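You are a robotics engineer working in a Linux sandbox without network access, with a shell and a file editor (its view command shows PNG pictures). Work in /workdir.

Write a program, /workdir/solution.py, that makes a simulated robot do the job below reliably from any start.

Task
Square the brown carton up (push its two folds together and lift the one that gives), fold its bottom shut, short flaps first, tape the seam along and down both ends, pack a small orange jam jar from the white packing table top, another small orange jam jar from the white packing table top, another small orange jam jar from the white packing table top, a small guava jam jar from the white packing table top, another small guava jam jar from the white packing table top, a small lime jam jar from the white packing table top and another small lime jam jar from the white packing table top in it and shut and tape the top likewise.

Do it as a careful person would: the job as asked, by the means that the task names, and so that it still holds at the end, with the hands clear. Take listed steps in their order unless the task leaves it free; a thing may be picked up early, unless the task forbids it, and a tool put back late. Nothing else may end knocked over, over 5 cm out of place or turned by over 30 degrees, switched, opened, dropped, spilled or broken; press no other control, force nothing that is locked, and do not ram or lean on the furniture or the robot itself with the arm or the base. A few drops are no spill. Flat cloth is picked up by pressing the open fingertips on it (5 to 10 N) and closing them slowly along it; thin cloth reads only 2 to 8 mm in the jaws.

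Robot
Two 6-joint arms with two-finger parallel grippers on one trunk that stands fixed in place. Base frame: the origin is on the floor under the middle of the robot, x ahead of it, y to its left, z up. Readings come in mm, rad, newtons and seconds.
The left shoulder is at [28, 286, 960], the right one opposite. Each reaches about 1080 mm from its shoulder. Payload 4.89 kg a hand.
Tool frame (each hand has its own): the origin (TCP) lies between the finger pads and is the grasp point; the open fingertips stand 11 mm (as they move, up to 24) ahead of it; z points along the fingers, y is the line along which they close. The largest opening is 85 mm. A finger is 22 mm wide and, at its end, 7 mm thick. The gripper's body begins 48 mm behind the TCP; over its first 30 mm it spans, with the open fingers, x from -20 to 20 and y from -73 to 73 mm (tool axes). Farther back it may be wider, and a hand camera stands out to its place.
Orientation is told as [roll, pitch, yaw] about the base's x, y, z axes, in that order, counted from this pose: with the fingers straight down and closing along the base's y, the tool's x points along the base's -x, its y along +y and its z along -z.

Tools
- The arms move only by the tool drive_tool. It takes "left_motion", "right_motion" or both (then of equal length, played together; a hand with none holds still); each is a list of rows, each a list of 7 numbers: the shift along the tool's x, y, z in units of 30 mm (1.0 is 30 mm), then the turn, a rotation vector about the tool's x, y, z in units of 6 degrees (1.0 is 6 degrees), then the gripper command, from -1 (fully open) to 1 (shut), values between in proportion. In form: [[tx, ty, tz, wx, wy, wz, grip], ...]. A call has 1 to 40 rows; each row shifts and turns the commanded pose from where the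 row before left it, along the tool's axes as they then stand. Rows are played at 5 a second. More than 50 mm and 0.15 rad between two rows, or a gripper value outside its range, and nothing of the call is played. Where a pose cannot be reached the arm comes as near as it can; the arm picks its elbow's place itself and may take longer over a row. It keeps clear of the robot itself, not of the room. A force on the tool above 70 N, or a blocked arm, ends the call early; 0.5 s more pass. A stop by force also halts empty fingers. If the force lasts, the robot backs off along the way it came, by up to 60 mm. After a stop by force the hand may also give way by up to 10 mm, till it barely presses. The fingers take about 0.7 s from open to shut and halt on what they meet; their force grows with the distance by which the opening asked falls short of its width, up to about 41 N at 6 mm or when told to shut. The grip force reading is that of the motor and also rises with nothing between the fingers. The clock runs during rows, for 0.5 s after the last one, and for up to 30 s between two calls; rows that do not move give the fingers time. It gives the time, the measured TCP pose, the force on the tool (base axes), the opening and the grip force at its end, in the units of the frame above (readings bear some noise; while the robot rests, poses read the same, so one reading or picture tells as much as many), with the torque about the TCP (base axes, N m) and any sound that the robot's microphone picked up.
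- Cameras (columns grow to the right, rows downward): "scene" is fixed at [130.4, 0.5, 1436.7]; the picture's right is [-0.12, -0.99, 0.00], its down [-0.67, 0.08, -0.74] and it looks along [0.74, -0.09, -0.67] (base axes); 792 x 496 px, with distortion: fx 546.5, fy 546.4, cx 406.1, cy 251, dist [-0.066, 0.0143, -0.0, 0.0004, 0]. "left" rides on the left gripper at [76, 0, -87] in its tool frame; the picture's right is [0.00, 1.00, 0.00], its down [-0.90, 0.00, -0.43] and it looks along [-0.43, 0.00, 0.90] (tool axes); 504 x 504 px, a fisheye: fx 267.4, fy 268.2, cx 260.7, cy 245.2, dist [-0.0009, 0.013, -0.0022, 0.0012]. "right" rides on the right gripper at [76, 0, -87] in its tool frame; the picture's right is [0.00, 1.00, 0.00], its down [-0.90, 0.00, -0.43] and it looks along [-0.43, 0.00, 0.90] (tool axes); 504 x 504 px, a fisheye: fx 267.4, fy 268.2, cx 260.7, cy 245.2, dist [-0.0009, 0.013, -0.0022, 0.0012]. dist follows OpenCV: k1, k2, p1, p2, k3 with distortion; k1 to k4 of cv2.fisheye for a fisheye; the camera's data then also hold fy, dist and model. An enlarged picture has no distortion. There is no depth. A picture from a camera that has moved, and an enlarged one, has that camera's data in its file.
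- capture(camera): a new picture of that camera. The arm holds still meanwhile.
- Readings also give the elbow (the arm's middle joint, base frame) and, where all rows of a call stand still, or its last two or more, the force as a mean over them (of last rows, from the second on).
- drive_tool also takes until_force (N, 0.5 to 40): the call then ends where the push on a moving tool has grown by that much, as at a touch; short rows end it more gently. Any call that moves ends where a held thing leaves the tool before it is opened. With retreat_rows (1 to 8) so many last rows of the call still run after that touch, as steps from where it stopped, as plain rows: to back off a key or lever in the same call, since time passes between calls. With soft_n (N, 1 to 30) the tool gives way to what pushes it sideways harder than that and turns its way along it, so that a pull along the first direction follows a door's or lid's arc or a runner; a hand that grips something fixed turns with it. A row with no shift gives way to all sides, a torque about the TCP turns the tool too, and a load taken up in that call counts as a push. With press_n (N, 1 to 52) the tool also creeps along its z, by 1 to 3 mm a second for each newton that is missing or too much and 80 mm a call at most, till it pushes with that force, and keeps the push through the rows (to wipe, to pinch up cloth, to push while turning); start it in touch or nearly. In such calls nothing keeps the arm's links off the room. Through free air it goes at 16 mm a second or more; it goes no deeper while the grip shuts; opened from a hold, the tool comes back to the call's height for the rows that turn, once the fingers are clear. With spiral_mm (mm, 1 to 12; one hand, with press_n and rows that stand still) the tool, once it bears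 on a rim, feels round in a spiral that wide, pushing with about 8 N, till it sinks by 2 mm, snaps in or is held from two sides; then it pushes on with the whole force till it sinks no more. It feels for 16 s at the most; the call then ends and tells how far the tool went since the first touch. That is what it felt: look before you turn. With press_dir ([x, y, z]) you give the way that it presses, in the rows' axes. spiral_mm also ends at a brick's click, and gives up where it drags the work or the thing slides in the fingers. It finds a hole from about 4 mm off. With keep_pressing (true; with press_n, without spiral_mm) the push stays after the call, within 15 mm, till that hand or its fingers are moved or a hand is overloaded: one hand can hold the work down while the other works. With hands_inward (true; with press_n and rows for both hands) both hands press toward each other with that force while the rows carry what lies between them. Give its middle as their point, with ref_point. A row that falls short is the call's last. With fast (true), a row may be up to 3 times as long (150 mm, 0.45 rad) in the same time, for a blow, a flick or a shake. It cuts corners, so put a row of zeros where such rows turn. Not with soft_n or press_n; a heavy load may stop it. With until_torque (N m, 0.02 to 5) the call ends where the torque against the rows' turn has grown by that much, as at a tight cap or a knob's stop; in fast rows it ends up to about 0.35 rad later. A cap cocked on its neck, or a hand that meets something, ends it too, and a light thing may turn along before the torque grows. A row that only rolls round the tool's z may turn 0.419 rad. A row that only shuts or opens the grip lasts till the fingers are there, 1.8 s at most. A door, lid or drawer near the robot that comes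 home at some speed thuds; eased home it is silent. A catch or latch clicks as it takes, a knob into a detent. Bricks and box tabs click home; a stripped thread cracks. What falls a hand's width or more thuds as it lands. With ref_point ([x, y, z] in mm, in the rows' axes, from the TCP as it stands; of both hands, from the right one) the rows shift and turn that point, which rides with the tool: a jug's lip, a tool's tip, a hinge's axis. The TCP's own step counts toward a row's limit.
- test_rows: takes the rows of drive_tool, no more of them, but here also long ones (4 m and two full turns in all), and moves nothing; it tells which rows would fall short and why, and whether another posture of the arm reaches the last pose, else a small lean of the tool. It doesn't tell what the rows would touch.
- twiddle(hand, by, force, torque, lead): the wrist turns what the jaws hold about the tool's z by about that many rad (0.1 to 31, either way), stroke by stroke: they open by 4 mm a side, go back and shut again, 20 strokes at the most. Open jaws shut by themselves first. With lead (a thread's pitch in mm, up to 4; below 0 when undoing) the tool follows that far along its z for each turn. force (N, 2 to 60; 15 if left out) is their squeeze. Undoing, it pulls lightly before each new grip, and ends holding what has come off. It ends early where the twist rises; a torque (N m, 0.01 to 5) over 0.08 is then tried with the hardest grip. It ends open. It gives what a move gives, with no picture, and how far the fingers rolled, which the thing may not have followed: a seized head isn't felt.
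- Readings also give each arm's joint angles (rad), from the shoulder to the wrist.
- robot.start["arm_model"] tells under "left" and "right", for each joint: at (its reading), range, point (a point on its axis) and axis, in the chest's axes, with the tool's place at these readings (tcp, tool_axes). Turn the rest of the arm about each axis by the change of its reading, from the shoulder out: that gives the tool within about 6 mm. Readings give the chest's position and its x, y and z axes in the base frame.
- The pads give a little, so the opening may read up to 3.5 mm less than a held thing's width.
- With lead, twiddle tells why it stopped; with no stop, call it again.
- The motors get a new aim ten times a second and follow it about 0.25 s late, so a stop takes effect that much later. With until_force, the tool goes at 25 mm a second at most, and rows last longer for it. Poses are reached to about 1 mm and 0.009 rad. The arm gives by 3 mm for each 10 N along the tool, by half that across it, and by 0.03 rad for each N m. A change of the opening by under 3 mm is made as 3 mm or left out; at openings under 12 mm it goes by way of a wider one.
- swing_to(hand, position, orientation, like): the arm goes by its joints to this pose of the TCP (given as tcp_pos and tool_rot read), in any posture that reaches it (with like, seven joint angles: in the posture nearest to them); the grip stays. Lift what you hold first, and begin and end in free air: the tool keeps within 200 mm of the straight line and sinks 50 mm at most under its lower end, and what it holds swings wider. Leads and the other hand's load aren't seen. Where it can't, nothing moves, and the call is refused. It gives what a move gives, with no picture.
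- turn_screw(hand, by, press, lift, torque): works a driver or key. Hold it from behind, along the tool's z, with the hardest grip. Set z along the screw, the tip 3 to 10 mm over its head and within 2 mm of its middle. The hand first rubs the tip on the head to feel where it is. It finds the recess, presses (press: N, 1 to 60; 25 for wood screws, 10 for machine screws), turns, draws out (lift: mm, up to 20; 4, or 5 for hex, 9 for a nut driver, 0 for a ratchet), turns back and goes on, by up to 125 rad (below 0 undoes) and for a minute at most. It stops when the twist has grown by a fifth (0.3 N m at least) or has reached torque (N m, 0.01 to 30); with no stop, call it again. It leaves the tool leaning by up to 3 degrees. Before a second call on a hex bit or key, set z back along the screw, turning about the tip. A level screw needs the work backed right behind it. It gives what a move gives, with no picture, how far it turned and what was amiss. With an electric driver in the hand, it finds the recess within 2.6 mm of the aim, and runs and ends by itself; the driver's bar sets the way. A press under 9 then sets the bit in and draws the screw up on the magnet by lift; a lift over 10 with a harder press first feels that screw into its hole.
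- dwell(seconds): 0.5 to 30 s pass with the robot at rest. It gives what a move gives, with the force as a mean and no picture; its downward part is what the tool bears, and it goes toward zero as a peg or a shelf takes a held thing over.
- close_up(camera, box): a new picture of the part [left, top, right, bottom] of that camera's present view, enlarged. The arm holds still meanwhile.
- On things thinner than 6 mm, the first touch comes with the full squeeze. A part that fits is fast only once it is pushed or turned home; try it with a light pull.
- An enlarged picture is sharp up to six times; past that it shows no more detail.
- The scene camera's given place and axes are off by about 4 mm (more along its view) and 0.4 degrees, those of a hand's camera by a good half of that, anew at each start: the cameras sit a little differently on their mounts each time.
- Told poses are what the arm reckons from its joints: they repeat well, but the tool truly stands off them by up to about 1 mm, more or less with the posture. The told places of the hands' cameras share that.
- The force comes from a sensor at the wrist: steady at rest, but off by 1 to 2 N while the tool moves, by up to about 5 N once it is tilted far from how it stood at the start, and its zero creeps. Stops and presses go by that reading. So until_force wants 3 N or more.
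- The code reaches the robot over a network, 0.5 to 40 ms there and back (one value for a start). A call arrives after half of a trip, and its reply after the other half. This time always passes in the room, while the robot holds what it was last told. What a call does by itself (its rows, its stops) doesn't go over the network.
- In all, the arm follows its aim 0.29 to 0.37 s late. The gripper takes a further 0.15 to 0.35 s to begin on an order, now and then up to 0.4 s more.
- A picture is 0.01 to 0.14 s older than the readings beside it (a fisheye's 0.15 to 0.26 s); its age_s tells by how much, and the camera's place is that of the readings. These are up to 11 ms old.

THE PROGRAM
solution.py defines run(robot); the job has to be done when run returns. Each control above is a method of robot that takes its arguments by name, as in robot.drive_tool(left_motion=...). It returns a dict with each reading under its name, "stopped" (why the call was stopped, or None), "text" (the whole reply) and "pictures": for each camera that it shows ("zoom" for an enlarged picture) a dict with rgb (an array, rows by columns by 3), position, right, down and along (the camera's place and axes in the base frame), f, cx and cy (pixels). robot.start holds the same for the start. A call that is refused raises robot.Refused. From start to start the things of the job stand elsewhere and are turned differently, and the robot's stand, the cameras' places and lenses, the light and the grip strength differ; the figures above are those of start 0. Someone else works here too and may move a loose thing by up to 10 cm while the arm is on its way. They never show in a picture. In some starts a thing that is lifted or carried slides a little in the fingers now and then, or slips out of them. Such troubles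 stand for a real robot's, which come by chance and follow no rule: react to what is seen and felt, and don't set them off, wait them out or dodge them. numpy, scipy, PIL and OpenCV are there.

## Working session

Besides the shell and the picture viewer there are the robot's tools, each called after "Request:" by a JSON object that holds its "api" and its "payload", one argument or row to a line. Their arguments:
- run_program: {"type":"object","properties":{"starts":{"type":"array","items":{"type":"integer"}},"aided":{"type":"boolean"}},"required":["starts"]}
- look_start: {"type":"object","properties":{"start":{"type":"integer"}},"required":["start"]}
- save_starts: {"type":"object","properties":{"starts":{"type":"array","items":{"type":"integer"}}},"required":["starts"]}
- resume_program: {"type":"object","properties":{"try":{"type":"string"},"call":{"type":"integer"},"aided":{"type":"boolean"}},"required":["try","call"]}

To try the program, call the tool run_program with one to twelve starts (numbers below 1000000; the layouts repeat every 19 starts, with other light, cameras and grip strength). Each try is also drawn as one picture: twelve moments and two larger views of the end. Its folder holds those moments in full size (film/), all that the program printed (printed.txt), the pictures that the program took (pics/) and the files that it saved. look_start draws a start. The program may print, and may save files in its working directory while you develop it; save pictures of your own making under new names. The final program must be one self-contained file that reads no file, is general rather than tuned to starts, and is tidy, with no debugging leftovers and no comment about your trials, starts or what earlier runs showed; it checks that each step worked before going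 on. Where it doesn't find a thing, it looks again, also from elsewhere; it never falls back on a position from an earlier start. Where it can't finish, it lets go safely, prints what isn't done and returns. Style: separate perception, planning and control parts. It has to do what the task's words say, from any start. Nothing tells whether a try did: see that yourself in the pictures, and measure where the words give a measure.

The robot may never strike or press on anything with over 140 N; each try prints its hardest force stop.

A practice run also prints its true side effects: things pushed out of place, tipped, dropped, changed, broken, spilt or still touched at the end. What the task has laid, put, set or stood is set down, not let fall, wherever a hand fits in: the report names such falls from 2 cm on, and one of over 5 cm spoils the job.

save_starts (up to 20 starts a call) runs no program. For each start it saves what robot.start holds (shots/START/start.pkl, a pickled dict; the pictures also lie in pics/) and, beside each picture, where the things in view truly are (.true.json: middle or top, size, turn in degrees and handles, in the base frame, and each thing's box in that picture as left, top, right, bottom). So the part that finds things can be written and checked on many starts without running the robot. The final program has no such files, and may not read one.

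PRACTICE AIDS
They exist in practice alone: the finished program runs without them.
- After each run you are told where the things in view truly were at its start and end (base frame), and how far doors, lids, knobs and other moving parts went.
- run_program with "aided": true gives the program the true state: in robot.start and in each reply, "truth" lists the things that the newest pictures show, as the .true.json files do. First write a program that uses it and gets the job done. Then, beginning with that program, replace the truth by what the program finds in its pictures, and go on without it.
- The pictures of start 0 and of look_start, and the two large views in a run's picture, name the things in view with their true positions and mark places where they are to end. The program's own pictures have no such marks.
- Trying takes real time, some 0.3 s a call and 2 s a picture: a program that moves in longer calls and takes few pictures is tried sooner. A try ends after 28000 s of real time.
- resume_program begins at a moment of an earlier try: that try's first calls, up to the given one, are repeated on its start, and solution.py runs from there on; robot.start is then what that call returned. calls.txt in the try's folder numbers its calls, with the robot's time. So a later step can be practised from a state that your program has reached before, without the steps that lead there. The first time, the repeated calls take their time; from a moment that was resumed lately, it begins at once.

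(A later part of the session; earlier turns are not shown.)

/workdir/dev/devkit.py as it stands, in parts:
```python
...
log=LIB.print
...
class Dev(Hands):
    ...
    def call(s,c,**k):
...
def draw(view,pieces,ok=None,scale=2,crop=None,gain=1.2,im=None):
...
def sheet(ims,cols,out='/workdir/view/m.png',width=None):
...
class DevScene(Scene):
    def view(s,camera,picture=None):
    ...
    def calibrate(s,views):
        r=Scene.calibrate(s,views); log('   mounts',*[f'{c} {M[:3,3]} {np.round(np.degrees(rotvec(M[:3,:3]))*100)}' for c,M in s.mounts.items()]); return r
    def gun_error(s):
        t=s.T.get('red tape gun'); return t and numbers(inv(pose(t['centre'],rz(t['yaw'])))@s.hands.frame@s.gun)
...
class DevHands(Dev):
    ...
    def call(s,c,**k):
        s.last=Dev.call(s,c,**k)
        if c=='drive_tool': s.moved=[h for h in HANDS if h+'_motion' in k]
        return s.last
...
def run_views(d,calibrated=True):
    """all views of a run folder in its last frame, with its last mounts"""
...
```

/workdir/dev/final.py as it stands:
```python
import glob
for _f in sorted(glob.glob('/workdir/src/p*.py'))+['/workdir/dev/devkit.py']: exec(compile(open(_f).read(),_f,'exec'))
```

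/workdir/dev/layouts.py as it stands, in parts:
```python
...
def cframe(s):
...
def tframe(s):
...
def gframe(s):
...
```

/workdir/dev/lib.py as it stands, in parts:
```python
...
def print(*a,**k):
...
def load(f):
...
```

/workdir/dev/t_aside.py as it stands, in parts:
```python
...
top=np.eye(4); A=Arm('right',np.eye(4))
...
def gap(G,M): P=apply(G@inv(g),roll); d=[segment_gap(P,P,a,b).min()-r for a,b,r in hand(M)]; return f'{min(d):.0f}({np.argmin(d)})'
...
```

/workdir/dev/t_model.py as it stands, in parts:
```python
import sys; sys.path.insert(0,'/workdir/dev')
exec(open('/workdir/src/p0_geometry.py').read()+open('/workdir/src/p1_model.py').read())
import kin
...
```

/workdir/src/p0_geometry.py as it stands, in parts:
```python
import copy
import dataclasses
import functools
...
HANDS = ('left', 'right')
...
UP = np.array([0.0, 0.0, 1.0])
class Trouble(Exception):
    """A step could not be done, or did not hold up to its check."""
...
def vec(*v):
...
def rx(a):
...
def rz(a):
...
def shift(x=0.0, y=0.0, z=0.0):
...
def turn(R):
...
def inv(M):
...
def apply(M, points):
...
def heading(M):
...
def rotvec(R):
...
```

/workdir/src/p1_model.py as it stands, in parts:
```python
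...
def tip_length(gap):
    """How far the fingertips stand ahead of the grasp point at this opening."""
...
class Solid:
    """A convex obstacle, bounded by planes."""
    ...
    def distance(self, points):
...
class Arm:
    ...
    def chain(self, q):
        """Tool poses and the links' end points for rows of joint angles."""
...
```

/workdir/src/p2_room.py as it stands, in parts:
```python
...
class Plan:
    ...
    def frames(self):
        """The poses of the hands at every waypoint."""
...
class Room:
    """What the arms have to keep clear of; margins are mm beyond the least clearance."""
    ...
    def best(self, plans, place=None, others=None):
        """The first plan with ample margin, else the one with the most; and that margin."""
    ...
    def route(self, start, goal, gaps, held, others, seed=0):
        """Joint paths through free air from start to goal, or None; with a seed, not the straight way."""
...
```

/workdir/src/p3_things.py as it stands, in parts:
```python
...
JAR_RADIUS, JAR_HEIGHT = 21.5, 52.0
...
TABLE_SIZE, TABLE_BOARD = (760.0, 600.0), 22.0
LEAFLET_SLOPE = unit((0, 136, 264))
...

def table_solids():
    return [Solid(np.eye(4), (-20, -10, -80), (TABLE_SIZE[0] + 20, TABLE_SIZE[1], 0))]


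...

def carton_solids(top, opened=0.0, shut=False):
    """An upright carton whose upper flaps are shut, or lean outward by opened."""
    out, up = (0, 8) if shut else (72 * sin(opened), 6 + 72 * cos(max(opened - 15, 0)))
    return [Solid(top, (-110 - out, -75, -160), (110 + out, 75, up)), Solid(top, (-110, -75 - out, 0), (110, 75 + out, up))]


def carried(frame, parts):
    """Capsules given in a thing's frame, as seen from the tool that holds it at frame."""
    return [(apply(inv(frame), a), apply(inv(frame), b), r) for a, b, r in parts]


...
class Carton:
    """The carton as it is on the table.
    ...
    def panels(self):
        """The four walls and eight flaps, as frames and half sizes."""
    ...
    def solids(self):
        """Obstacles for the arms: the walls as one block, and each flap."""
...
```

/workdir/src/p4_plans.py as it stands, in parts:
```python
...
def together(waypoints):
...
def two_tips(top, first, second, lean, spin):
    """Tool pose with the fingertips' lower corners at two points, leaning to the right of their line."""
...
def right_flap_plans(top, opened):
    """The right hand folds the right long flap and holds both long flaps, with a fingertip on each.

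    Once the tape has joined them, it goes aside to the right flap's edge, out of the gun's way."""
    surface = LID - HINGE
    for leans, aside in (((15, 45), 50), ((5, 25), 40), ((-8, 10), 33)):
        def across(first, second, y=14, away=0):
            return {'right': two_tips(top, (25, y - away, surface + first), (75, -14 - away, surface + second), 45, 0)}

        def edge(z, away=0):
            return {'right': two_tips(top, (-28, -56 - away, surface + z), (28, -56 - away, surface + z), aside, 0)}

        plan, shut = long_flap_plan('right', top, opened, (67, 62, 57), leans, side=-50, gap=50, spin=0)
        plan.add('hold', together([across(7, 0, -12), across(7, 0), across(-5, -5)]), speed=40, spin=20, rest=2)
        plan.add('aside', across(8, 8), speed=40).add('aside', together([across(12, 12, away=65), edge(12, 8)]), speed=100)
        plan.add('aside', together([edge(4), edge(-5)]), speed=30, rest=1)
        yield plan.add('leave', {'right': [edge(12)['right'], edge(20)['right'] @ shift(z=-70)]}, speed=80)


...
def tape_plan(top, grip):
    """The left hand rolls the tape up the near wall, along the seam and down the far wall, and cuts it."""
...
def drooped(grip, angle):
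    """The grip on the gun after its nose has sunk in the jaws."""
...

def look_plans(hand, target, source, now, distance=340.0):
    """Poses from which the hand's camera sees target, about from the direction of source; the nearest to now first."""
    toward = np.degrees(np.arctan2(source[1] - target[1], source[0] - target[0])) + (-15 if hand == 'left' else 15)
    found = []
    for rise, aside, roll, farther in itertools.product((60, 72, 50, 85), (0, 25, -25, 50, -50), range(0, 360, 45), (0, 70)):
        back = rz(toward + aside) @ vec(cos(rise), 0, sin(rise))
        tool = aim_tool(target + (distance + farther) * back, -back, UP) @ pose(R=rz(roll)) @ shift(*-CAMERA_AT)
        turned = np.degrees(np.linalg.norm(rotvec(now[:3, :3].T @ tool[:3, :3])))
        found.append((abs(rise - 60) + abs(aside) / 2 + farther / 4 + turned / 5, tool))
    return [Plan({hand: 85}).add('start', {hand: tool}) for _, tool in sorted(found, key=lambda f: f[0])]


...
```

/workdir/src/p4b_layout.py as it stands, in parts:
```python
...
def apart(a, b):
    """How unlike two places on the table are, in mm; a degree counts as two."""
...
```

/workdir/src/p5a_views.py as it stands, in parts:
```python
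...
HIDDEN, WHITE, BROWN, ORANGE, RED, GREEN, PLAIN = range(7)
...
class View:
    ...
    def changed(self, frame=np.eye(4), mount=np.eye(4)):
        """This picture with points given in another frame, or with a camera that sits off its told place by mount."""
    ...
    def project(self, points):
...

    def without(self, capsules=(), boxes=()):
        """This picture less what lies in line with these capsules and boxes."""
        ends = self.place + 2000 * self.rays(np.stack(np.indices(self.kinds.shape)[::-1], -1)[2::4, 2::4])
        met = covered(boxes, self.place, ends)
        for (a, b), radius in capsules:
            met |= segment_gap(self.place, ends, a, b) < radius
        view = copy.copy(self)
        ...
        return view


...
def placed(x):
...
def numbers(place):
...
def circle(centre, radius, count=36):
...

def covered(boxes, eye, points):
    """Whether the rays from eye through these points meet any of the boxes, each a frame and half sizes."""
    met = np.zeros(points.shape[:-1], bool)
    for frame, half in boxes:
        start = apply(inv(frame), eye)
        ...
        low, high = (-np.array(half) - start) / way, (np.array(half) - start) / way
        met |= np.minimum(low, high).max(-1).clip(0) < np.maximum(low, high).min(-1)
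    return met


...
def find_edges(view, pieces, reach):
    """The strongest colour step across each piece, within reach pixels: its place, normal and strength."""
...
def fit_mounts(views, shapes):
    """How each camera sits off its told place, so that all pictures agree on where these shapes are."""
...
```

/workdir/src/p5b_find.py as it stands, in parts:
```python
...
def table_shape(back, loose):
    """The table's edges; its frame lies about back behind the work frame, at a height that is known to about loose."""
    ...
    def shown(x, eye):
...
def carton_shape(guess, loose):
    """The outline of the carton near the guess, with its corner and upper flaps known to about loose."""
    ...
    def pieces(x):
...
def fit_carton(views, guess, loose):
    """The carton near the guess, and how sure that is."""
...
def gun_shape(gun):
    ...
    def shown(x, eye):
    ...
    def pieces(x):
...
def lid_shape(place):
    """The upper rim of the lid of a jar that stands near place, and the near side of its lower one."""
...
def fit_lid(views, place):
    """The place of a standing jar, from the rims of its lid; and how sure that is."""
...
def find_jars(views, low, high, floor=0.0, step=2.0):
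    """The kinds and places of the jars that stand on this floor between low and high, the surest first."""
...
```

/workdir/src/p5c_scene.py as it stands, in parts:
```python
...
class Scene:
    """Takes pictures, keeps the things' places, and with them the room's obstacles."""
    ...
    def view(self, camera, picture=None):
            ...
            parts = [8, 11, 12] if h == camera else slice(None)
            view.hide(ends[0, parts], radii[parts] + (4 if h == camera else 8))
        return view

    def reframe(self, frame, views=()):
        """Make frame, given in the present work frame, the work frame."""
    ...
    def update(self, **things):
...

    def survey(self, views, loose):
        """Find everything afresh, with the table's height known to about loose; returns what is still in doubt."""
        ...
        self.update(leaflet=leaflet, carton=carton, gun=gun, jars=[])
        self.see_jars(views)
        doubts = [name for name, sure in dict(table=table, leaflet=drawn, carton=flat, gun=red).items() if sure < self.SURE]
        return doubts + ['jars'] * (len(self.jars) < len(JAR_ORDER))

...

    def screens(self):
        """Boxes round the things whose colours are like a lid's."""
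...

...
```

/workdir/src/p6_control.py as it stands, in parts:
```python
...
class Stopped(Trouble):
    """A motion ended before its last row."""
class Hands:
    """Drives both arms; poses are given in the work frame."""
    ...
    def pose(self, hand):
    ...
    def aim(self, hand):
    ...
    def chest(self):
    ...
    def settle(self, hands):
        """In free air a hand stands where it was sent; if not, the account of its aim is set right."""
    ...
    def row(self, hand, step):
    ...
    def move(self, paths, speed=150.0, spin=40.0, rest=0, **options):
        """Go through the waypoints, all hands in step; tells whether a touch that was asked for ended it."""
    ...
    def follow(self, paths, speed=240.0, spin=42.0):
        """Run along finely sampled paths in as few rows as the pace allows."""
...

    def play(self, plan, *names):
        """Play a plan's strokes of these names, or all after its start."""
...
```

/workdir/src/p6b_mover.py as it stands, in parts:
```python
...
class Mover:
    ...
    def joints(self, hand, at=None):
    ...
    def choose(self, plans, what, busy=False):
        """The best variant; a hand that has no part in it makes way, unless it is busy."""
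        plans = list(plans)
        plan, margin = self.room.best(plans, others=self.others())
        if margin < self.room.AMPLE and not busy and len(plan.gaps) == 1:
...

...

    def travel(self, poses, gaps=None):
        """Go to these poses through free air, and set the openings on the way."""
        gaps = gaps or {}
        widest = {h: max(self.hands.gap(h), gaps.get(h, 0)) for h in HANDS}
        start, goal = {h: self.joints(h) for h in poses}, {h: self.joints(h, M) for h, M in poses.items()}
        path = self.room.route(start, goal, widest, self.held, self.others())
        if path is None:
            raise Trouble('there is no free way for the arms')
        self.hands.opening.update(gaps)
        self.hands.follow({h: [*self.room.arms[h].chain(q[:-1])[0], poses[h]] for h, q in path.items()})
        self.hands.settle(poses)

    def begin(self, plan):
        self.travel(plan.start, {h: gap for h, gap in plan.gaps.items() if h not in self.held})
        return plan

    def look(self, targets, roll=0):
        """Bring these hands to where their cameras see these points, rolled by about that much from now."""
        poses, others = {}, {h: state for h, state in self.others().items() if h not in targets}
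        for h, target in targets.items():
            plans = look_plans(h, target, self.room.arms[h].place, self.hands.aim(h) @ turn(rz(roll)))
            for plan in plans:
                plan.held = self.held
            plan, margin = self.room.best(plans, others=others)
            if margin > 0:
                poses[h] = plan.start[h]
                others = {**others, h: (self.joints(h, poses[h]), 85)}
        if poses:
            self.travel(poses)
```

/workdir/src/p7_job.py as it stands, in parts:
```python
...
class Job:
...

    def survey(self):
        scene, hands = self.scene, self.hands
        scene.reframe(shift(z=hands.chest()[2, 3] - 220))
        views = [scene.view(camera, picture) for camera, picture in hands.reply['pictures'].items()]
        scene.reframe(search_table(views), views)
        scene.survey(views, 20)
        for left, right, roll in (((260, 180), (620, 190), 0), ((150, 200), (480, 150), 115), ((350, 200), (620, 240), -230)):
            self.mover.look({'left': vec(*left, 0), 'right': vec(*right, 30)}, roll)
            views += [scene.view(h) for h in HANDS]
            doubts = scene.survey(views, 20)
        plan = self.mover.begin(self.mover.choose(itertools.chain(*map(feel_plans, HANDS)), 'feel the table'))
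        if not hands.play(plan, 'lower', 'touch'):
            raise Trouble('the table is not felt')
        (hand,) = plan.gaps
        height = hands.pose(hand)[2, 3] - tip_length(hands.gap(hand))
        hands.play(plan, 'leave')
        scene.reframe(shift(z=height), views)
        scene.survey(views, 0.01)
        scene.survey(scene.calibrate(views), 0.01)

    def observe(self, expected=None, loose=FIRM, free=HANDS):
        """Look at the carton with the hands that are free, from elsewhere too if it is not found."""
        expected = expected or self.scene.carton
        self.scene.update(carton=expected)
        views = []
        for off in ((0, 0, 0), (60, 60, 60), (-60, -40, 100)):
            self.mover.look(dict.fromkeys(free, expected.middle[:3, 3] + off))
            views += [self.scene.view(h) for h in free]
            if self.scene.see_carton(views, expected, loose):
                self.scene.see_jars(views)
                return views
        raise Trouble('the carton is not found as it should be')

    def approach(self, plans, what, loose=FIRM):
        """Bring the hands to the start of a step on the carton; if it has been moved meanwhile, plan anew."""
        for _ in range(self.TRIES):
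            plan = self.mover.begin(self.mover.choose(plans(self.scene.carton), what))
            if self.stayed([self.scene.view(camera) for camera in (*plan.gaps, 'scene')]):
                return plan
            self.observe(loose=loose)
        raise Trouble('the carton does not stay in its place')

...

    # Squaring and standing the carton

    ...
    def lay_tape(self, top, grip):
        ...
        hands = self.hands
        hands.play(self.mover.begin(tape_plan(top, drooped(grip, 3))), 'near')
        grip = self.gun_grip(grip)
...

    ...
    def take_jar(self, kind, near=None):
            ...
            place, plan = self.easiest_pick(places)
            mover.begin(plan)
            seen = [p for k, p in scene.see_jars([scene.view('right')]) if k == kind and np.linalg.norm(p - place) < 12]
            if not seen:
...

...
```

```bash
cd /workdir && python3 - <<'E'
p='src/p4_plans.py'; t=open(p).read()
t=t.replace("""        def across(first, second, y=14, away=0):
            return {'right': two_tips(top, (25, y - away, surface + first), (75, -14 - away, surface + second), 45, 0)}
""","""        def across(first, second, y=14, away=0, x=42):
            return {'right': two_tips(top, (x, y - away, surface + first), (x + 50, -14 - away, surface + second), 45, 0)}
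""")
t=t.replace("together([across(7, 0, -12), across(7, 0), across(-5, -5)])","together([across(7, 0, -12, x=25), across(7, 0), across(-5, -5)])")
t=t.replace("plan.add('aside', across(8, 8), speed=40).add('aside', together([across(12, 12, away=65), edge(12, 8)]), speed=100)",
"plan.add('aside', across(6, 6), speed=40).add('aside', together([across(10, 10, away=65), edge(12, 8)]), speed=100)")
open(p,'w').write(t)

p='src/p5a_views.py'; t=open(p).read()
t=t.replace('''    def without(self, capsules=(), boxes=()):
        """This picture less what lies in line with these capsules and boxes."""
        ends = self.place + 2000 * self.rays(np.stack(np.indices(self.kinds.shape)[::-1], -1)[2::4, 2::4])
        met = covered(boxes, self.place, ends)
''','''    def without(self, capsules=(), boxes=(), level=0.0):
        """This picture less the parts in which these capsules and boxes hide the plane at this level."""
        rays = self.rays(np.stack(np.indices(self.kinds.shape)[::-1], -1)[2::4, 2::4])
        ends = self.place + rays * (level - self.place[2]) / np.minimum(rays[..., 2:], -0.05)
        met = covered(boxes, self.place, ends, 1.0)
''')
t=t.replace('''def covered(boxes, eye, points):
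    """Whether the rays from eye through these points meet any of the boxes, each a frame and half sizes."""''','''def covered(boxes, eye, points, length=np.inf):
    """Whether the rays from eye through these points meet a box (a frame and half sizes) within length times that way."""''')
t=t.replace("< np.maximum(low, high).min(-1)\n","< np.maximum(low, high).min(-1).clip(None, length)\n")
open(p,'w').write(t)

p='src/p5c_scene.py'; t=open(p).read()
t=t.replace("""            view.hide(ends[0, parts], radii[parts] + (4 if h == camera else 8))
""","""            view = view.without(zip(ends[0, parts], radii[parts] + (4 if h == camera else 8)))
""")
a=t.index("    def screens(self):")
t=t[:a]+'''    def carton_stayed(self, views):
        carton, sure = fit_carton(views, self.carton, (1, 2, 2, 2, 2))
        return sure >= self.SURE and apart(carton.place, self.carton.place) < 10

    def screens(self):
        """Boxes round the things that may hide a jar."""
        slope = pose(R=rx(np.degrees(np.arctan2(LEAFLET_SLOPE[2], LEAFLET_SLOPE[1]))))
        gun = [] if self.gun is None else [(self.gun @ shift(0, 0, 29), (158, 66, 30))]
        return [(self.leaflet @ slope @ shift(y=150), (210, 150, 1)), *gun,
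                *[(frame, vec(*half) + 3) for frame, half in self.carton.panels()]]

    def see_jars(self, views):
        """Note the jars that show on the table, and forget those that plainly have gone; returns the former."""
        views = [view.without(boxes=self.screens(), level=JAR_HEIGHT) for view in views]
        seen = [(kind, place) for kind, place in find_jars(views, (30, 15), (TABLE_SIZE[0] - 10, 450))
                if min(solid.distance(place + 10 * UP) for solid in self.room.solids['carton']) > 5]
        kept = []
        for kind, place in self.jars:
            if all(np.linalg.norm(place - other) > 1.6 * LID_RADIUS for _, other in seen):
                rim = circle(place + JAR_HEIGHT * UP, LID_RADIUS, 12)[:, 0]
                plain = [view for view in views if np.linalg.norm(view.place - place) < 2 * view.focal[0]
                         and (view.kind(view.project(rim)) != HIDDEN).all()]
                found, sure = fit_lid(plain, place) if plain else (place, 0)
                if sure > 0.65:
                    seen.append((kind, found))
                elif not plain:
                    kept.append((kind, place))
        self.update(jars=seen + kept)
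        return seen
'''
t=t.replace("""    def survey(self, views, loose):""","""    def find_table(self, views):
        \"\"\"Make the table's frame the work frame; tells whether it was found.\"\"\"
        frame, sure = find_table(views)
        if sure >= self.SURE:
            self.reframe(frame, views)
        return sure >= self.SURE

    def survey(self, views, loose):""")
t=t.replace("""        self.see_jars(views)
        doubts""","""        self.see_jars(close[-4:])
        doubts""")
open(p,'w').write(t)

p='src/p3_things.py'; t=open(p).read()
a=t.index("def carton_solids("); b=t.index("def carried(")
t=t[:a]+t[b:]
t=t.replace('''def table_solids():''','''def unknown_solids():
    """All that may stand on or beside a table, before anything has been found."""
    return [Solid(np.eye(4), (200, -2000, -700), (2000, 2000, 275))]


def table_solids():''')
open(p,'w').write(t)

p='src/p6_control.py'; t=open(p).read()
t=t.replace('''    def play(self, plan, *names):''','''    def reaches(self, plan):
        """Whether the robot itself finds the plan's poses in reach from here."""
        count = len(next(iter(plan.frames.values())))
        index = np.unique(np.linspace(0, count - 1, self.MOST_ROWS).round().astype(int))
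        rows = {h + '_motion': [self.row(h, inv(a) @ b) for a, b in zip([self.aim(h), *p[index]], p[index])]
                for h, p in plan.frames.items()}
        return 'fall short' not in self.call('test_rows', **rows)['text']

    def play(self, plan, *names):''')
open(p,'w').write(t)

p='src/p6b_mover.py'; t=open(p).read()
a=t.index("    def travel(")
t=t[:a]+'''    def travel(self, poses, gaps=None):
        """Go to these poses through free air, and set the openings on the way; if stopped, go by another way."""
        gaps = gaps or {}
        widest = {h: max(self.hands.gap(h), gaps.get(h, 0)) for h in HANDS}
        for attempt in range(3):
            start, goal = {h: self.joints(h) for h in poses}, {h: self.joints(h, M) for h, M in poses.items()}
            path = self.room.route(start, goal, widest, self.held, self.others(), attempt)
            if path is None:
                break
            self.hands.opening.update(gaps)
            with contextlib.suppress(Stopped):
                self.hands.follow({h: [*self.room.arms[h].chain(q[:-1])[0], poses[h]] for h, q in path.items()})
                return self.hands.settle(poses)
        raise Stopped('there is no free way for the arms')

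    def begin(self, plans, what, busy=False):
        """Bring the hands to the start of the best variant that is in reach, and return it."""
        plans = list(plans)
        for _ in range(min(len(plans), 4)):
            plan = self.choose(plans, what, busy)
            with contextlib.suppress(Stopped):
                self.travel(plan.start, {h: gap for h, gap in plan.gaps.items() if h not in self.held})
                if self.hands.reaches(plan):
                    return plan
            plans.remove(plan)
        raise Trouble(f'the arms do not reach to {what}')

    def look(self, targets, roll=0, distance=340.0):
        """Bring these hands to where their cameras see these points, rolled by about that much from now."""
        poses, others = {}, {h: state for h, state in self.others().items() if h not in targets}
        for h, target in targets.items():
            plans = look_plans(h, target, self.room.arms[h].place, self.hands.aim(h) @ turn(rz(roll)), distance)
            for plan in plans:
                plan.held = self.held
            plan, margin = self.room.best(plans, others=others)
            if margin > 0:
                poses[h] = plan.start[h]
                others = {**others, h: (self.joints(h, poses[h]), 85)}
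        if poses:
            with contextlib.suppress(Stopped):
                self.travel(poses)
'''
t=t.replace("""        plans = list(plans)
        plan, margin = self.room.best(plans, others=self.others())""","""        plan, margin = self.room.best(plans, others=self.others())""")
open(p,'w').write(t)
p='src/p4_plans.py'; t=open(p).read()
t=t.replace("def look_plans(hand, target, source, now, distance=340.0):","def look_plans(hand, target, source, now, distance):")
open(p,'w').write(t)
p='src/p0_geometry.py'; t=open(p).read()
t=t.replace("import copy\n","import contextlib\nimport copy\n",1)
open(p,'w').write(t)

import re
p='src/p7_job.py'; t=open(p).read()
a=t.index("    def survey(self):"); b=t.index("    def observe(")
t=t[:a]+'''    def survey(self):
        """Find the table from high up, then the things on it; its height by touch, and how the cameras sit."""
        scene, hands = self.scene, self.hands
        views = self.find_table()
        scene.survey(views, 20)
        for left, right, roll in (((260, 180), (620, 190), 120), ((150, 200), (500, 200), -240)):
            self.mover.look({'left': vec(*left, 0), 'right': vec(*right, 30)}, roll)
            views += [scene.view(h) for h in HANDS]
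            scene.survey(views, 20)
        scene.reframe(shift(z=self.feel_table()), views)
        scene.survey(views, 0.01)
        views = scene.calibrate(views)
        for left, right in (((350, 200), (650, 280)), ((120, 120), (560, 100)), ((200, 300), (450, 300))):
            doubts = scene.survey(views, 0.01)
            if not doubts:
                return
            self.mover.look({'left': vec(*left, 0), 'right': vec(*right, 30)})
            views = views[-2:] + [scene.view(h) for h in HANDS]
        raise Trouble(f'these are not found: {", ".join(doubts)}')

    def find_table(self):
        """Returns the views in which it was found."""
        scene, hands = self.scene, self.hands
        scene.reframe(shift(z=hands.chest()[2, 3] - 220))
        views = [scene.view(camera, picture) for camera, picture in hands.reply['pictures'].items()]
        hands.move({h: shift(z=max(350 - hands.aim(h)[2, 3], 0)) @ hands.aim(h) for h in HANDS})
        self.room.solids = {'unknown': unknown_solids()}
        for left, right in (((680, 150), (620, -330)), ((550, 400), (700, -100)), ((600, -100), (450, -550))):
            self.mover.look({'left': vec(*left, 0), 'right': vec(*right, 0)}, distance=500)
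            views += [scene.view(h) for h in HANDS]
            if scene.find_table(views):
                return views
        raise Trouble('the packing table is not found')

    def feel_table(self):
        """The height of the table's top."""
        plan = self.mover.begin(itertools.chain(*map(feel_plans, HANDS)), 'feel the table')
        if not self.hands.play(plan, 'lower', 'touch'):
            raise Trouble('the table is not felt')
        (hand,) = plan.gaps
        height = self.hands.pose(hand)[2, 3] - tip_length(self.hands.gap(hand))
        self.hands.play(plan, 'leave')
        return height

'''+t[b:]
a=t.index("    def approach("); b=t.index("    # Squaring and")
t=t[:a]+'''    def approach(self, plans, what):
        """Bring the hands to the start of a step on the carton; if it has been moved meanwhile, plan anew."""
        doubted = None
        for _ in range(self.TRIES):
            place, plan = self.scene.carton.place, self.mover.begin(plans(self.scene.carton), what)
            if self.scene.carton_stayed([self.scene.view(camera) for camera in (*plan.gaps, 'scene')]):
                return plan
            if doubted is not None and apart(doubted, place) < 6:
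                return plan
            doubted = place
            self.observe()
        raise Trouble('the carton does not stay in its place')

'''+t[b:]
t=re.sub(r"(self\.)?mover\.begin\((self\.)?mover\.choose\((.*?('[a-z ]+'(, True)?))\)\)",r"\1mover.begin(\3)",t)
t=t.replace("self.mover.begin(tape_plan(top, drooped(grip, 3)))","self.mover.begin([tape_plan(top, drooped(grip, 3))], 'tape', True)")
t=t.replace("            mover.begin(plan)\n","            mover.begin([plan], 'take a jar')\n")
open(p,'w').write(t)

p='dev/devkit.py'; t=open(p).read()
t=t.replace("    def gun_error(s):","""    def carton_stayed(s,views):
        c,sure=fit_carton(views,s.carton,(1,2,2,2,2)); r=Scene.carton_stayed(s,views); log(f'   stayed v{views[-1].id} {r} q{sure:.2f} d{apart(c.place,s.carton.place):.1f}'); return r
    def find_table(s,views):
        f,sure=find_table(views); log(f'   table q{sure:.2f}',numbers(s.hands.frame@f))
        if sure>=s.SURE: s.reframe(f,views)
        return sure>=s.SURE
    def gun_error(s):""")
t=t.replace("        if c=='drive_tool':","        if c=='test_rows' and 'short' in s.last['text']: log('   TEST',s.last['text'][:200])\n        if c=='drive_tool':")
open(p,'w').write(t)
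E
grep -n "mover.begin\|mover.choose" src/p7_job.py; python3 dev/t_aside.py | head -2; ./go 1
```

```text
66:        plan = self.mover.begin(itertools.chain(*map(feel_plans, HANDS)), 'feel the table')
91:            place, plan = self.scene.carton.place, self.mover.begin(plans(self.scene.carton), what)
151:        left = mover.begin(left_flap_plans(scene.carton.top, opened), 'fold the left flap', True)
155:        self.holder = mover.begin(right_flap_plans(scene.carton.top, opened), 'fold the right flap', True)
165:            mover.begin([gun_plan(expected, grip)], 'take the gun', True)
215:        hands.play(self.mover.begin([tape_plan(top, drooped(grip, 3))], 'tape', True), 'near')
278:            mover.begin([plan], 'take a jar')
335:        if spot is None or not self.set_down(self.mover.begin(putting(spot), 'set a jar aside')):
348:            self.mover.begin(pack_plans('right', self.scene.carton.top, slot), 'pack a jar')
350:            if self.set_down(self.mover.begin(pack_plans('right', self.scene.carton.top, slot), 'pack a jar')):
roll centre at join [-68.5  -0.  134.1]
['33(0)', '17(0)', '21(0)', '13(0)', '46(0)', '57(5)', '56(5)', '62(5)'] along ['60(5)', '59(5)', '61(7)', '60(6)', '59(6)', '62(6)', '69(6)', '80(6)']
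```

```bash
cd /workdir && cat > dev/t_table.py <<'E'
import sys,time; sys.path.insert(0,'/workdir/dev')
from final import *
def start_views(s):
    S=pickle.load(open(f'/workdir/shots/{s}/start.pkl','rb')); H=Hands(type('R',(),dict(start=S))); C=Scene(H,Room(H.chest())); C.reframe(shift(z=740))
    return C,[C.view(c,p) for c,p in S['pictures'].items()]
if __name__=='__main__':
  for s in map(int,sys.argv[1:]):
    F=LY.tframe(s); t=time.time(); C,V=start_views(s); T,q=find_table(V); T=shift(z=740)@T
    builtins.print(f'{s} table{(inv(F)@T)[:3,3]} {heading(T)-heading(F):.1f} q{q:.2f} [{time.time()-t:.0f}]',flush=True)
E
export OMP_NUM_THREADS=1 OPENBLAS_NUM_THREADS=1; (python3 dev/t_table.py 0 1 2 3 4 5 6 7 8 9 > /tmp/a.txt &  python3 dev/t_table.py 10 11 12 13 14 15 16 17 18 > /tmp/b.txt; wait); cat /tmp/a.txt /tmp/b.txt
```

```text
0 table[-1.9  6.5 -2.7] -0.2 q0.53 [4]
1 table[-3.3  5.2 11.8] -0.0 q0.68 [4]
2 table[14.9  6.  17.5] -0.0 q0.73 [4]
3 table[-5.6  9.8  5.9] -0.3 q0.68 [4]
4 table[-1.3 -4.7  2.1] -0.0 q0.61 [4]
5 table[-1.8  4.3 -0.4] -0.3 q0.80 [4]
6 table[ 5.  -4.9  8.3] -0.3 q0.64 [4]
7 table[-1.2 -0.7  1.8] 0.2 q0.78 [4]
8 table[  6.2 -29.1  -7.3] 0.2 q0.84 [4]
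9 table[12.2 -2.2  2.4] 0.4 q0.68 [4]
10 table[10.3  3.9 -5.5] -0.0 q0.67 [4]
11 table[10.7 19.9  7.7] -1.3 q0.51 [4]
12 table[ 3.1 -1.8  0.5] 0.5 q0.66 [4]
13 table[7.2 8.6 0.7] 0.3 q0.76 [4]
14 table[-21.7   8.1  -2.1] 0.0 q0.64 [4]
15 table[ 8.5  8.5 -4.5] -0.1 q0.76 [4]
16 table[12.1  8.5 12.8] -0.4 q0.64 [4]
17 table[9.3 8.7 8.1] -0.0 q0.66 [4]
18 table[ -2.1 -16.6  -8.5] 0.0 q0.79 [4]
```

```bash
cd /workdir && ./go 99
```

```text
(no output)
```

Request:
{"api": "run_program", "payload": {
  "starts": [11],
  "aided": true
}}

```text
start 11: the program ran to its end; ended at 207 s after 114 calls; force stops 0; side effects: parcel back bottom is still touched; parcel front bottom is still touched; parcel gun is still touched; picture: runs/047_start11/film.png
truly, at the start (base frame, mm): small orange jam jar middle [700.0, -124.0, 766.0], turned -35.0 degrees; brown carton inside top [462.0, 27.0, 813.0], turned -49.0 degrees; small orange jam jar middle [644.0, -193.0, 766.0], turned -29.0 degrees; small orange jam jar middle [719.0, -217.0, 766.0], turned -62.0 degrees; small guava jam jar middle [790.0, -165.0, 766.0], turned -61.0 degrees; small guava jam jar middle [766.0, -68.0, 766.0], turned -67.0 degrees; small lime jam jar middle [868.0, -77.0, 766.0], turned -35.0 degrees; small lime jam jar middle [817.0, -22.0, 766.0], turned -56.0 degrees; brown carton left top flap middle [524.0, 127.0, 748.0], turned to 0.0 degrees (shut 90.0, open 0.0); brown carton front top flap middle [550.0, 103.0, 742.0], turned to 0.0 degrees (shut 90.0, open 0.0); brown carton left wall middle [467.0, 78.0, 748.0], turned to 2.0 degrees (shut 90.0, open 0.0); carton leaflet middle [802.0, 194.0, 873.0], turned -44.0 degrees; brown carton back top flap middle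 [641.0, -4.0, 751.0], turned to 0.0 degrees (shut 90.0, open 0.0); ice pop mould middle [897.0, -261.0, 942.0], turned -41.0 degrees; brown carton back wall middle [581.0, -55.0, 751.0], turned to 178.0 degrees (shut 90.0, open 0.0); brown carton left bottom flap middle [410.0, 29.0, 748.0], turned to 0.0 degrees (shut 90.0, open 0.0)
truly, at the end (base frame, mm): brown carton middle [624.0, -50.0, 854.0], turned 56.0 degrees; small orange jam jar middle [700.0, -124.0, 766.0], turned -35.0 degrees; brown carton inside top [564.0, -9.0, 891.0], turned 56.0 degrees; small orange jam jar middle [644.0, -193.0, 766.0], turned -29.0 degrees; small orange jam jar middle [719.0, -217.0, 766.0], turned -62.0 degrees; small guava jam jar middle [790.0, -165.0, 766.0], turned -61.0 degrees; small guava jam jar middle [766.0, -68.0, 766.0], turned -67.0 degrees; small lime jam jar middle [868.0, -77.0, 766.0], turned -35.0 degrees; small lime jam jar middle [817.0, -22.0, 766.0], turned -56.0 degrees; red tape gun middle [387.0, 269.0, 878.0], turned 50.0 degrees; brown carton front bottom flap middle [594.0, -30.0, 898.0], turned to 87.9 degrees (shut 90.0, open 0.0); brown carton right wall middle [623.0, 77.0, 854.0], turned to 92.2 degrees (shut 90.0, open 0.0); brown carton back bottom flap middle [531.0, 6.0, 897.0], turned to 90.0 degrees (shut 90.0, open 0.0); brown carton back wall middle [502.0, 26.0, 854.0], turned to 87.8 degrees (shut 90.0, open 0.0); brown carton left bottom flap middle [522.0, -70.0, 893.0], turned to 89.7 degrees (shut 90.0, open 0.0); brown carton right top flap middle [623.0, 77.0, 779.0], turned to -0.1 degrees (shut 90.0, open 0.0)
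truly, parts that move: brown carton left top flap turns from 90 (shut) to 0 (open) degrees: 0 at the start, 0 to 0 on the way, 0 at the end; brown carton front top flap turns from 90 (shut) to 0 (open) degrees: 0 at the start, 0 to 0 on the way, 0 at the end; brown carton left wall turns from 90 (shut) to 0 (open) degrees: 2 at the start, 2 to 135 on the way, 92.1 at the end; brown carton back top flap turns from 90 (shut) to 0 (open) degrees: 0 at the start, 0 to 0.5 on the way, 0.5 at the end; brown carton back wall turns from 90 (shut) to 0 (open) degrees: 178 at the start, 45 to 178 on the way, 87.8 at the end; brown carton left bottom flap turns from 90 (shut) to 0 (open) degrees: 0 at the start, -0.4 to 99.9 on the way, 89.7 at the end; brown carton right bottom flap turns from 90 (shut) to 0 (open) degrees: -0 at the start, -0 to 104.1 on the way, 89.7 at the end; brown carton back bottom flap turns from 90 (shut) to 0 (open) degrees: 0 at the start, 0 to 90.6 on the way, 90 at the end
```

```bash
cd /workdir; cat > lq <<'E'
#!/bin/bash
# quiet log: lq [lines] [run glob]; hides plain motion lines
d=$(ls -d /workdir/runs/${2}* | tail -1); echo $d
grep -E -v '^\[[0-9]+\] [a-z 0-9-]*([LR] [-0-9,]+ f[-0-9,]+ g[0-9]+ ?)+ *$' $d/log.txt | cut -c1-${W:-200} | tail -${1:-80}
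E
chmod +x lq; ./lq 100
```

```text
/workdir/runs/047_start11
== 0 find the things @call 0 t=0
   table q0.53 [178.7 215.5 -45.9]
   survey ['jars'] frame [172.  206.  745.8] -44.9 leaflet [448.9 339.3   2.3] flat [332.7 116.   -4.6] err [-1.8  1.2 -1. ] max 6.0 bw=178 lw=2 gun [-0.2 -3.8  1.7]
   survey ['carton', 'jars'] frame [172.1 203.3 752.4] -45.4 leaflet [445.9 344.6   1.8] flat [385.4  83.9 -17.3] err [46.2 14.6 33.9] max 83.4 bw=178 lw=2 rw=2 gun [ 1.  -2.   0.3]
   jars v8 0->2 seen o2 o4
   survey ['jars'] frame [175.8 193.7 736.1] -44.9 leaflet [447.1 350.    2.5] flat [323.4 121.3  -4.4] err [ 0.1 -3.6 -0.7] max 4.2 bw=178 lw=2 rw=2 gun [ 0.4 -2.1  0.1]
   plan feel the table l gun 16
[14] touch L 180,50,28 f-1,0,1 g30 stopped in row 10 (left hand): TOUCH
   survey ['jars'] frame [177.3 197.2 740.3] -45.3 leaflet [442.9 347.4   2.7] flat [324.3 120.4  -4.1] err [ 0.6 -1.5 -0.8] max 3.8 bw=178 lw=2 rw=2 gun [ 0.2 -1.1  0.1]
   mounts left [-0.2  0.2 -3.9] [-33. -29.  29.] right [-0.5 -0.1  6.9] [-39. -21.  18.] scene [-0.2  0.3  1.2] [-9.  7. 19.]
   jars v8 0->7 seen l7 o2 o3 o3 g5 g4 l6
   survey [] frame [176.2 197.7 740.3] -45.4 leaflet [446.7 348.6   2.1] flat [325.6 121.2  -4.2] err [ 1.  -1.1 -0.1] max 3.0 bw=178 lw=2 rw=2 gun [ 1.5 -0.2 -0. ]
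== 1 square the carton up @call 15 t=42
   plan slide the carton pair 54
   stayed v11 True q0.72 d1.6
   carton v13 q0.66 [299.2 109.1  19.7] moved [  7.5  -5.4 -10.3] c0.2 [ 0.1 -0.2 -0.6 -0.8] | err [ 1.9 -3.1  5.6] max 18.3 bw=178 lw=2 rw=2
   jars v13 7->6 seen o1 o7 l1 o2 g10 l11
   plan slide the carton pair 54
   stayed v16 True q0.51 d3.5
   carton v18 q0.65 [291.4 109.3  27.6] moved [ 0.9 -1.3 -2.4] c0.2 [ 0.3 -0.2 -0.8 -0.7] | err [-2.3 -2.2 -5.3] max 25.4 bw=178 lw=2 rw=2
   jars v18 6->6 seen o1 o7 l1 o2 g10 l12
   plan square the carton l gun 7
   stayed v21 False q0.44 d3.6
   carton v23 q0.69 [291.7 109.3  27.7] moved [ 0.2 -0.2  0.1] c0.3 [ 0.5 -0.2 -1.  -0.9] | err [ 0.6 -2.   1.5] max 5.6 bw=178 lw=2 rw=2
   jars v23 6->7 seen o1 o3 g1 o1 l1 g10
   plan square the carton l gun 7
   stayed v26 False q0.45 d2.6
[56] touch R 516,226,25 f2,0,-1 g30 stopped in row 8 (right hand): TOUCH
   carton v28 q0.67 [366.7 149.7  27.2] moved [-4.7  0.9 -0.5] c84.0 [-0.4 -1.5 -1.1  0.8] | err [ 0.5 -0.1 -0.5] max 1.7 bw=95 lw=85 rw=85
   jars v28 7->7 seen g1 l2 o6 o2 l1 g7
== 2 stand the carton bottom up @call 66 t=125
   plan stand the carton l self 30
   stayed v30 True q0.73 d1.7
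   carton v32 q0.83 [412.  138.5 100.9] moved [ -2.9 -11.6  -4.5] c88.0 [ 3.  -0.8  1.3  2.6] | err [-1.2  1.4  0.3] max 3.7 
   jars v32 7->7 seen o7 g8 l9 l8 o5 g7 o5
== 3 fold the bottom shut @call 80 t=150
   plan fold the short flaps pair 14
   stayed v35 True q0.71 d5.5
   carton v36 q0.84 [418.2 128.9 101. ] moved [-10.6  -4.2   0.1] c91.9 [97.  97.  -0.7 -0.6] | err [ 0.3 -1.5  0.3] max 2.0 bw=88 lbf=100 lw=92 rbf=104 rw=92
   jars v36 7->7 seen 
   plan fold the left flap l self 97
   plan fold the right flap r reach 67
   carton v37 q0.83 [423.2 130.2 100.5] moved [ 0.4 -5.2 -0.4] c91.6 [90.  90.  90.  90.1] | err [ 1.1 -3.2  0.3] max 4.4 bw=88 fbf=88 rw=92
   jars v37 7->7 seen 
== 4 tape the bottom @call 105 t=197
   plan take the gun l table 12
   gun True [ 96.6 203.8  95.3] err [ 4.2 -0.6 -0.1]
TROUBLE there is no room to tape ['  File "/workdir/src/p6b_mover.py", line 60, in begin', '  File "/workdir/dev/devkit.py", line 136, in logged', '  File "/workdir/src/p6b_mover.py", line 30, in choo
```

```bash
cd /workdir && cat > dev/t_cal.py <<'E'
import sys,time; sys.path.insert(0,'/workdir/dev')
from final import *
def truth_mounts(d,show=False):
    V,st=run_views(d,False); V=V[:9]; fr=st['hands'][2]; I=inv(fr)
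    J={tuple(t['centre']):t['name'].split()[1] for v in V for t in v.meta['truth'] if 'jar' in t['name']}; J=[apply(I,c)*(1,1,0) for c in J]
    s=int(d.split('start')[1])%19; gun=I@LY.gframe(s); flat=I@LY.cframe(s); F=I@LY.tframe(s)
    S=[lid_shape(p) for p in J]+[gun_shape(gun),carton_shape(Carton(placed(numbers(flat)),None,2),(1,1,1,1,1))]
    for h in S: h.spread=h.spread*0+0.2
    M=fit_mounts(V,S); return V,S,M,st
def ms(M): return ' '.join(f'{c[0]} {m[:3,3]}{np.round(np.degrees(rotvec(m[:3,:3]))*100)}' for c,m in M.items())
if __name__=='__main__':
    d=sys.argv[1]; V,S,M,st=truth_mounts(d); print('true',ms(M)); print('est ',ms(st['mounts']))
    P=np.concatenate([h.pieces(h.start) for h in S]+[table_shape(0,1).pieces(np.zeros(4))]); ims=[]
    for v in V[3:9]:
        w=v.changed(mount=M[v.camera]); sh=np.concatenate([h.shown(h.start,v.place) for h in S]+[table_shape(0,1).shown(np.zeros(4),v.place)])
        px,n,stg=find_edges(w,P,2.5); miss=np.abs(((w.project(P.mean(1))-px)*n).sum(1)); ims.append(draw(w,P,np.where(sh&(stg>=0),(miss<1)&(stg>0.04),np.nan),1,gain=1))
    sheet(ims,3)
E
rm -f view/m.png; OMP_NUM_THREADS=1 python3 dev/t_cal.py runs/047_start11
```

```text
true l [-0.9  1.2 -4.2][-24. -10.  22.] r [-2.1 -1.3  0.9][-58.  20.   7.] s [ 0.9  0.4 -1.1][-28.  25. -23.]
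est  l [-0.2  0.2 -3.9][-33. -29.  29.] r [-0.5 -0.1  6.9][-39. -21.  18.] s [-0.2  0.3  1.2][-9.  7. 19.]
```

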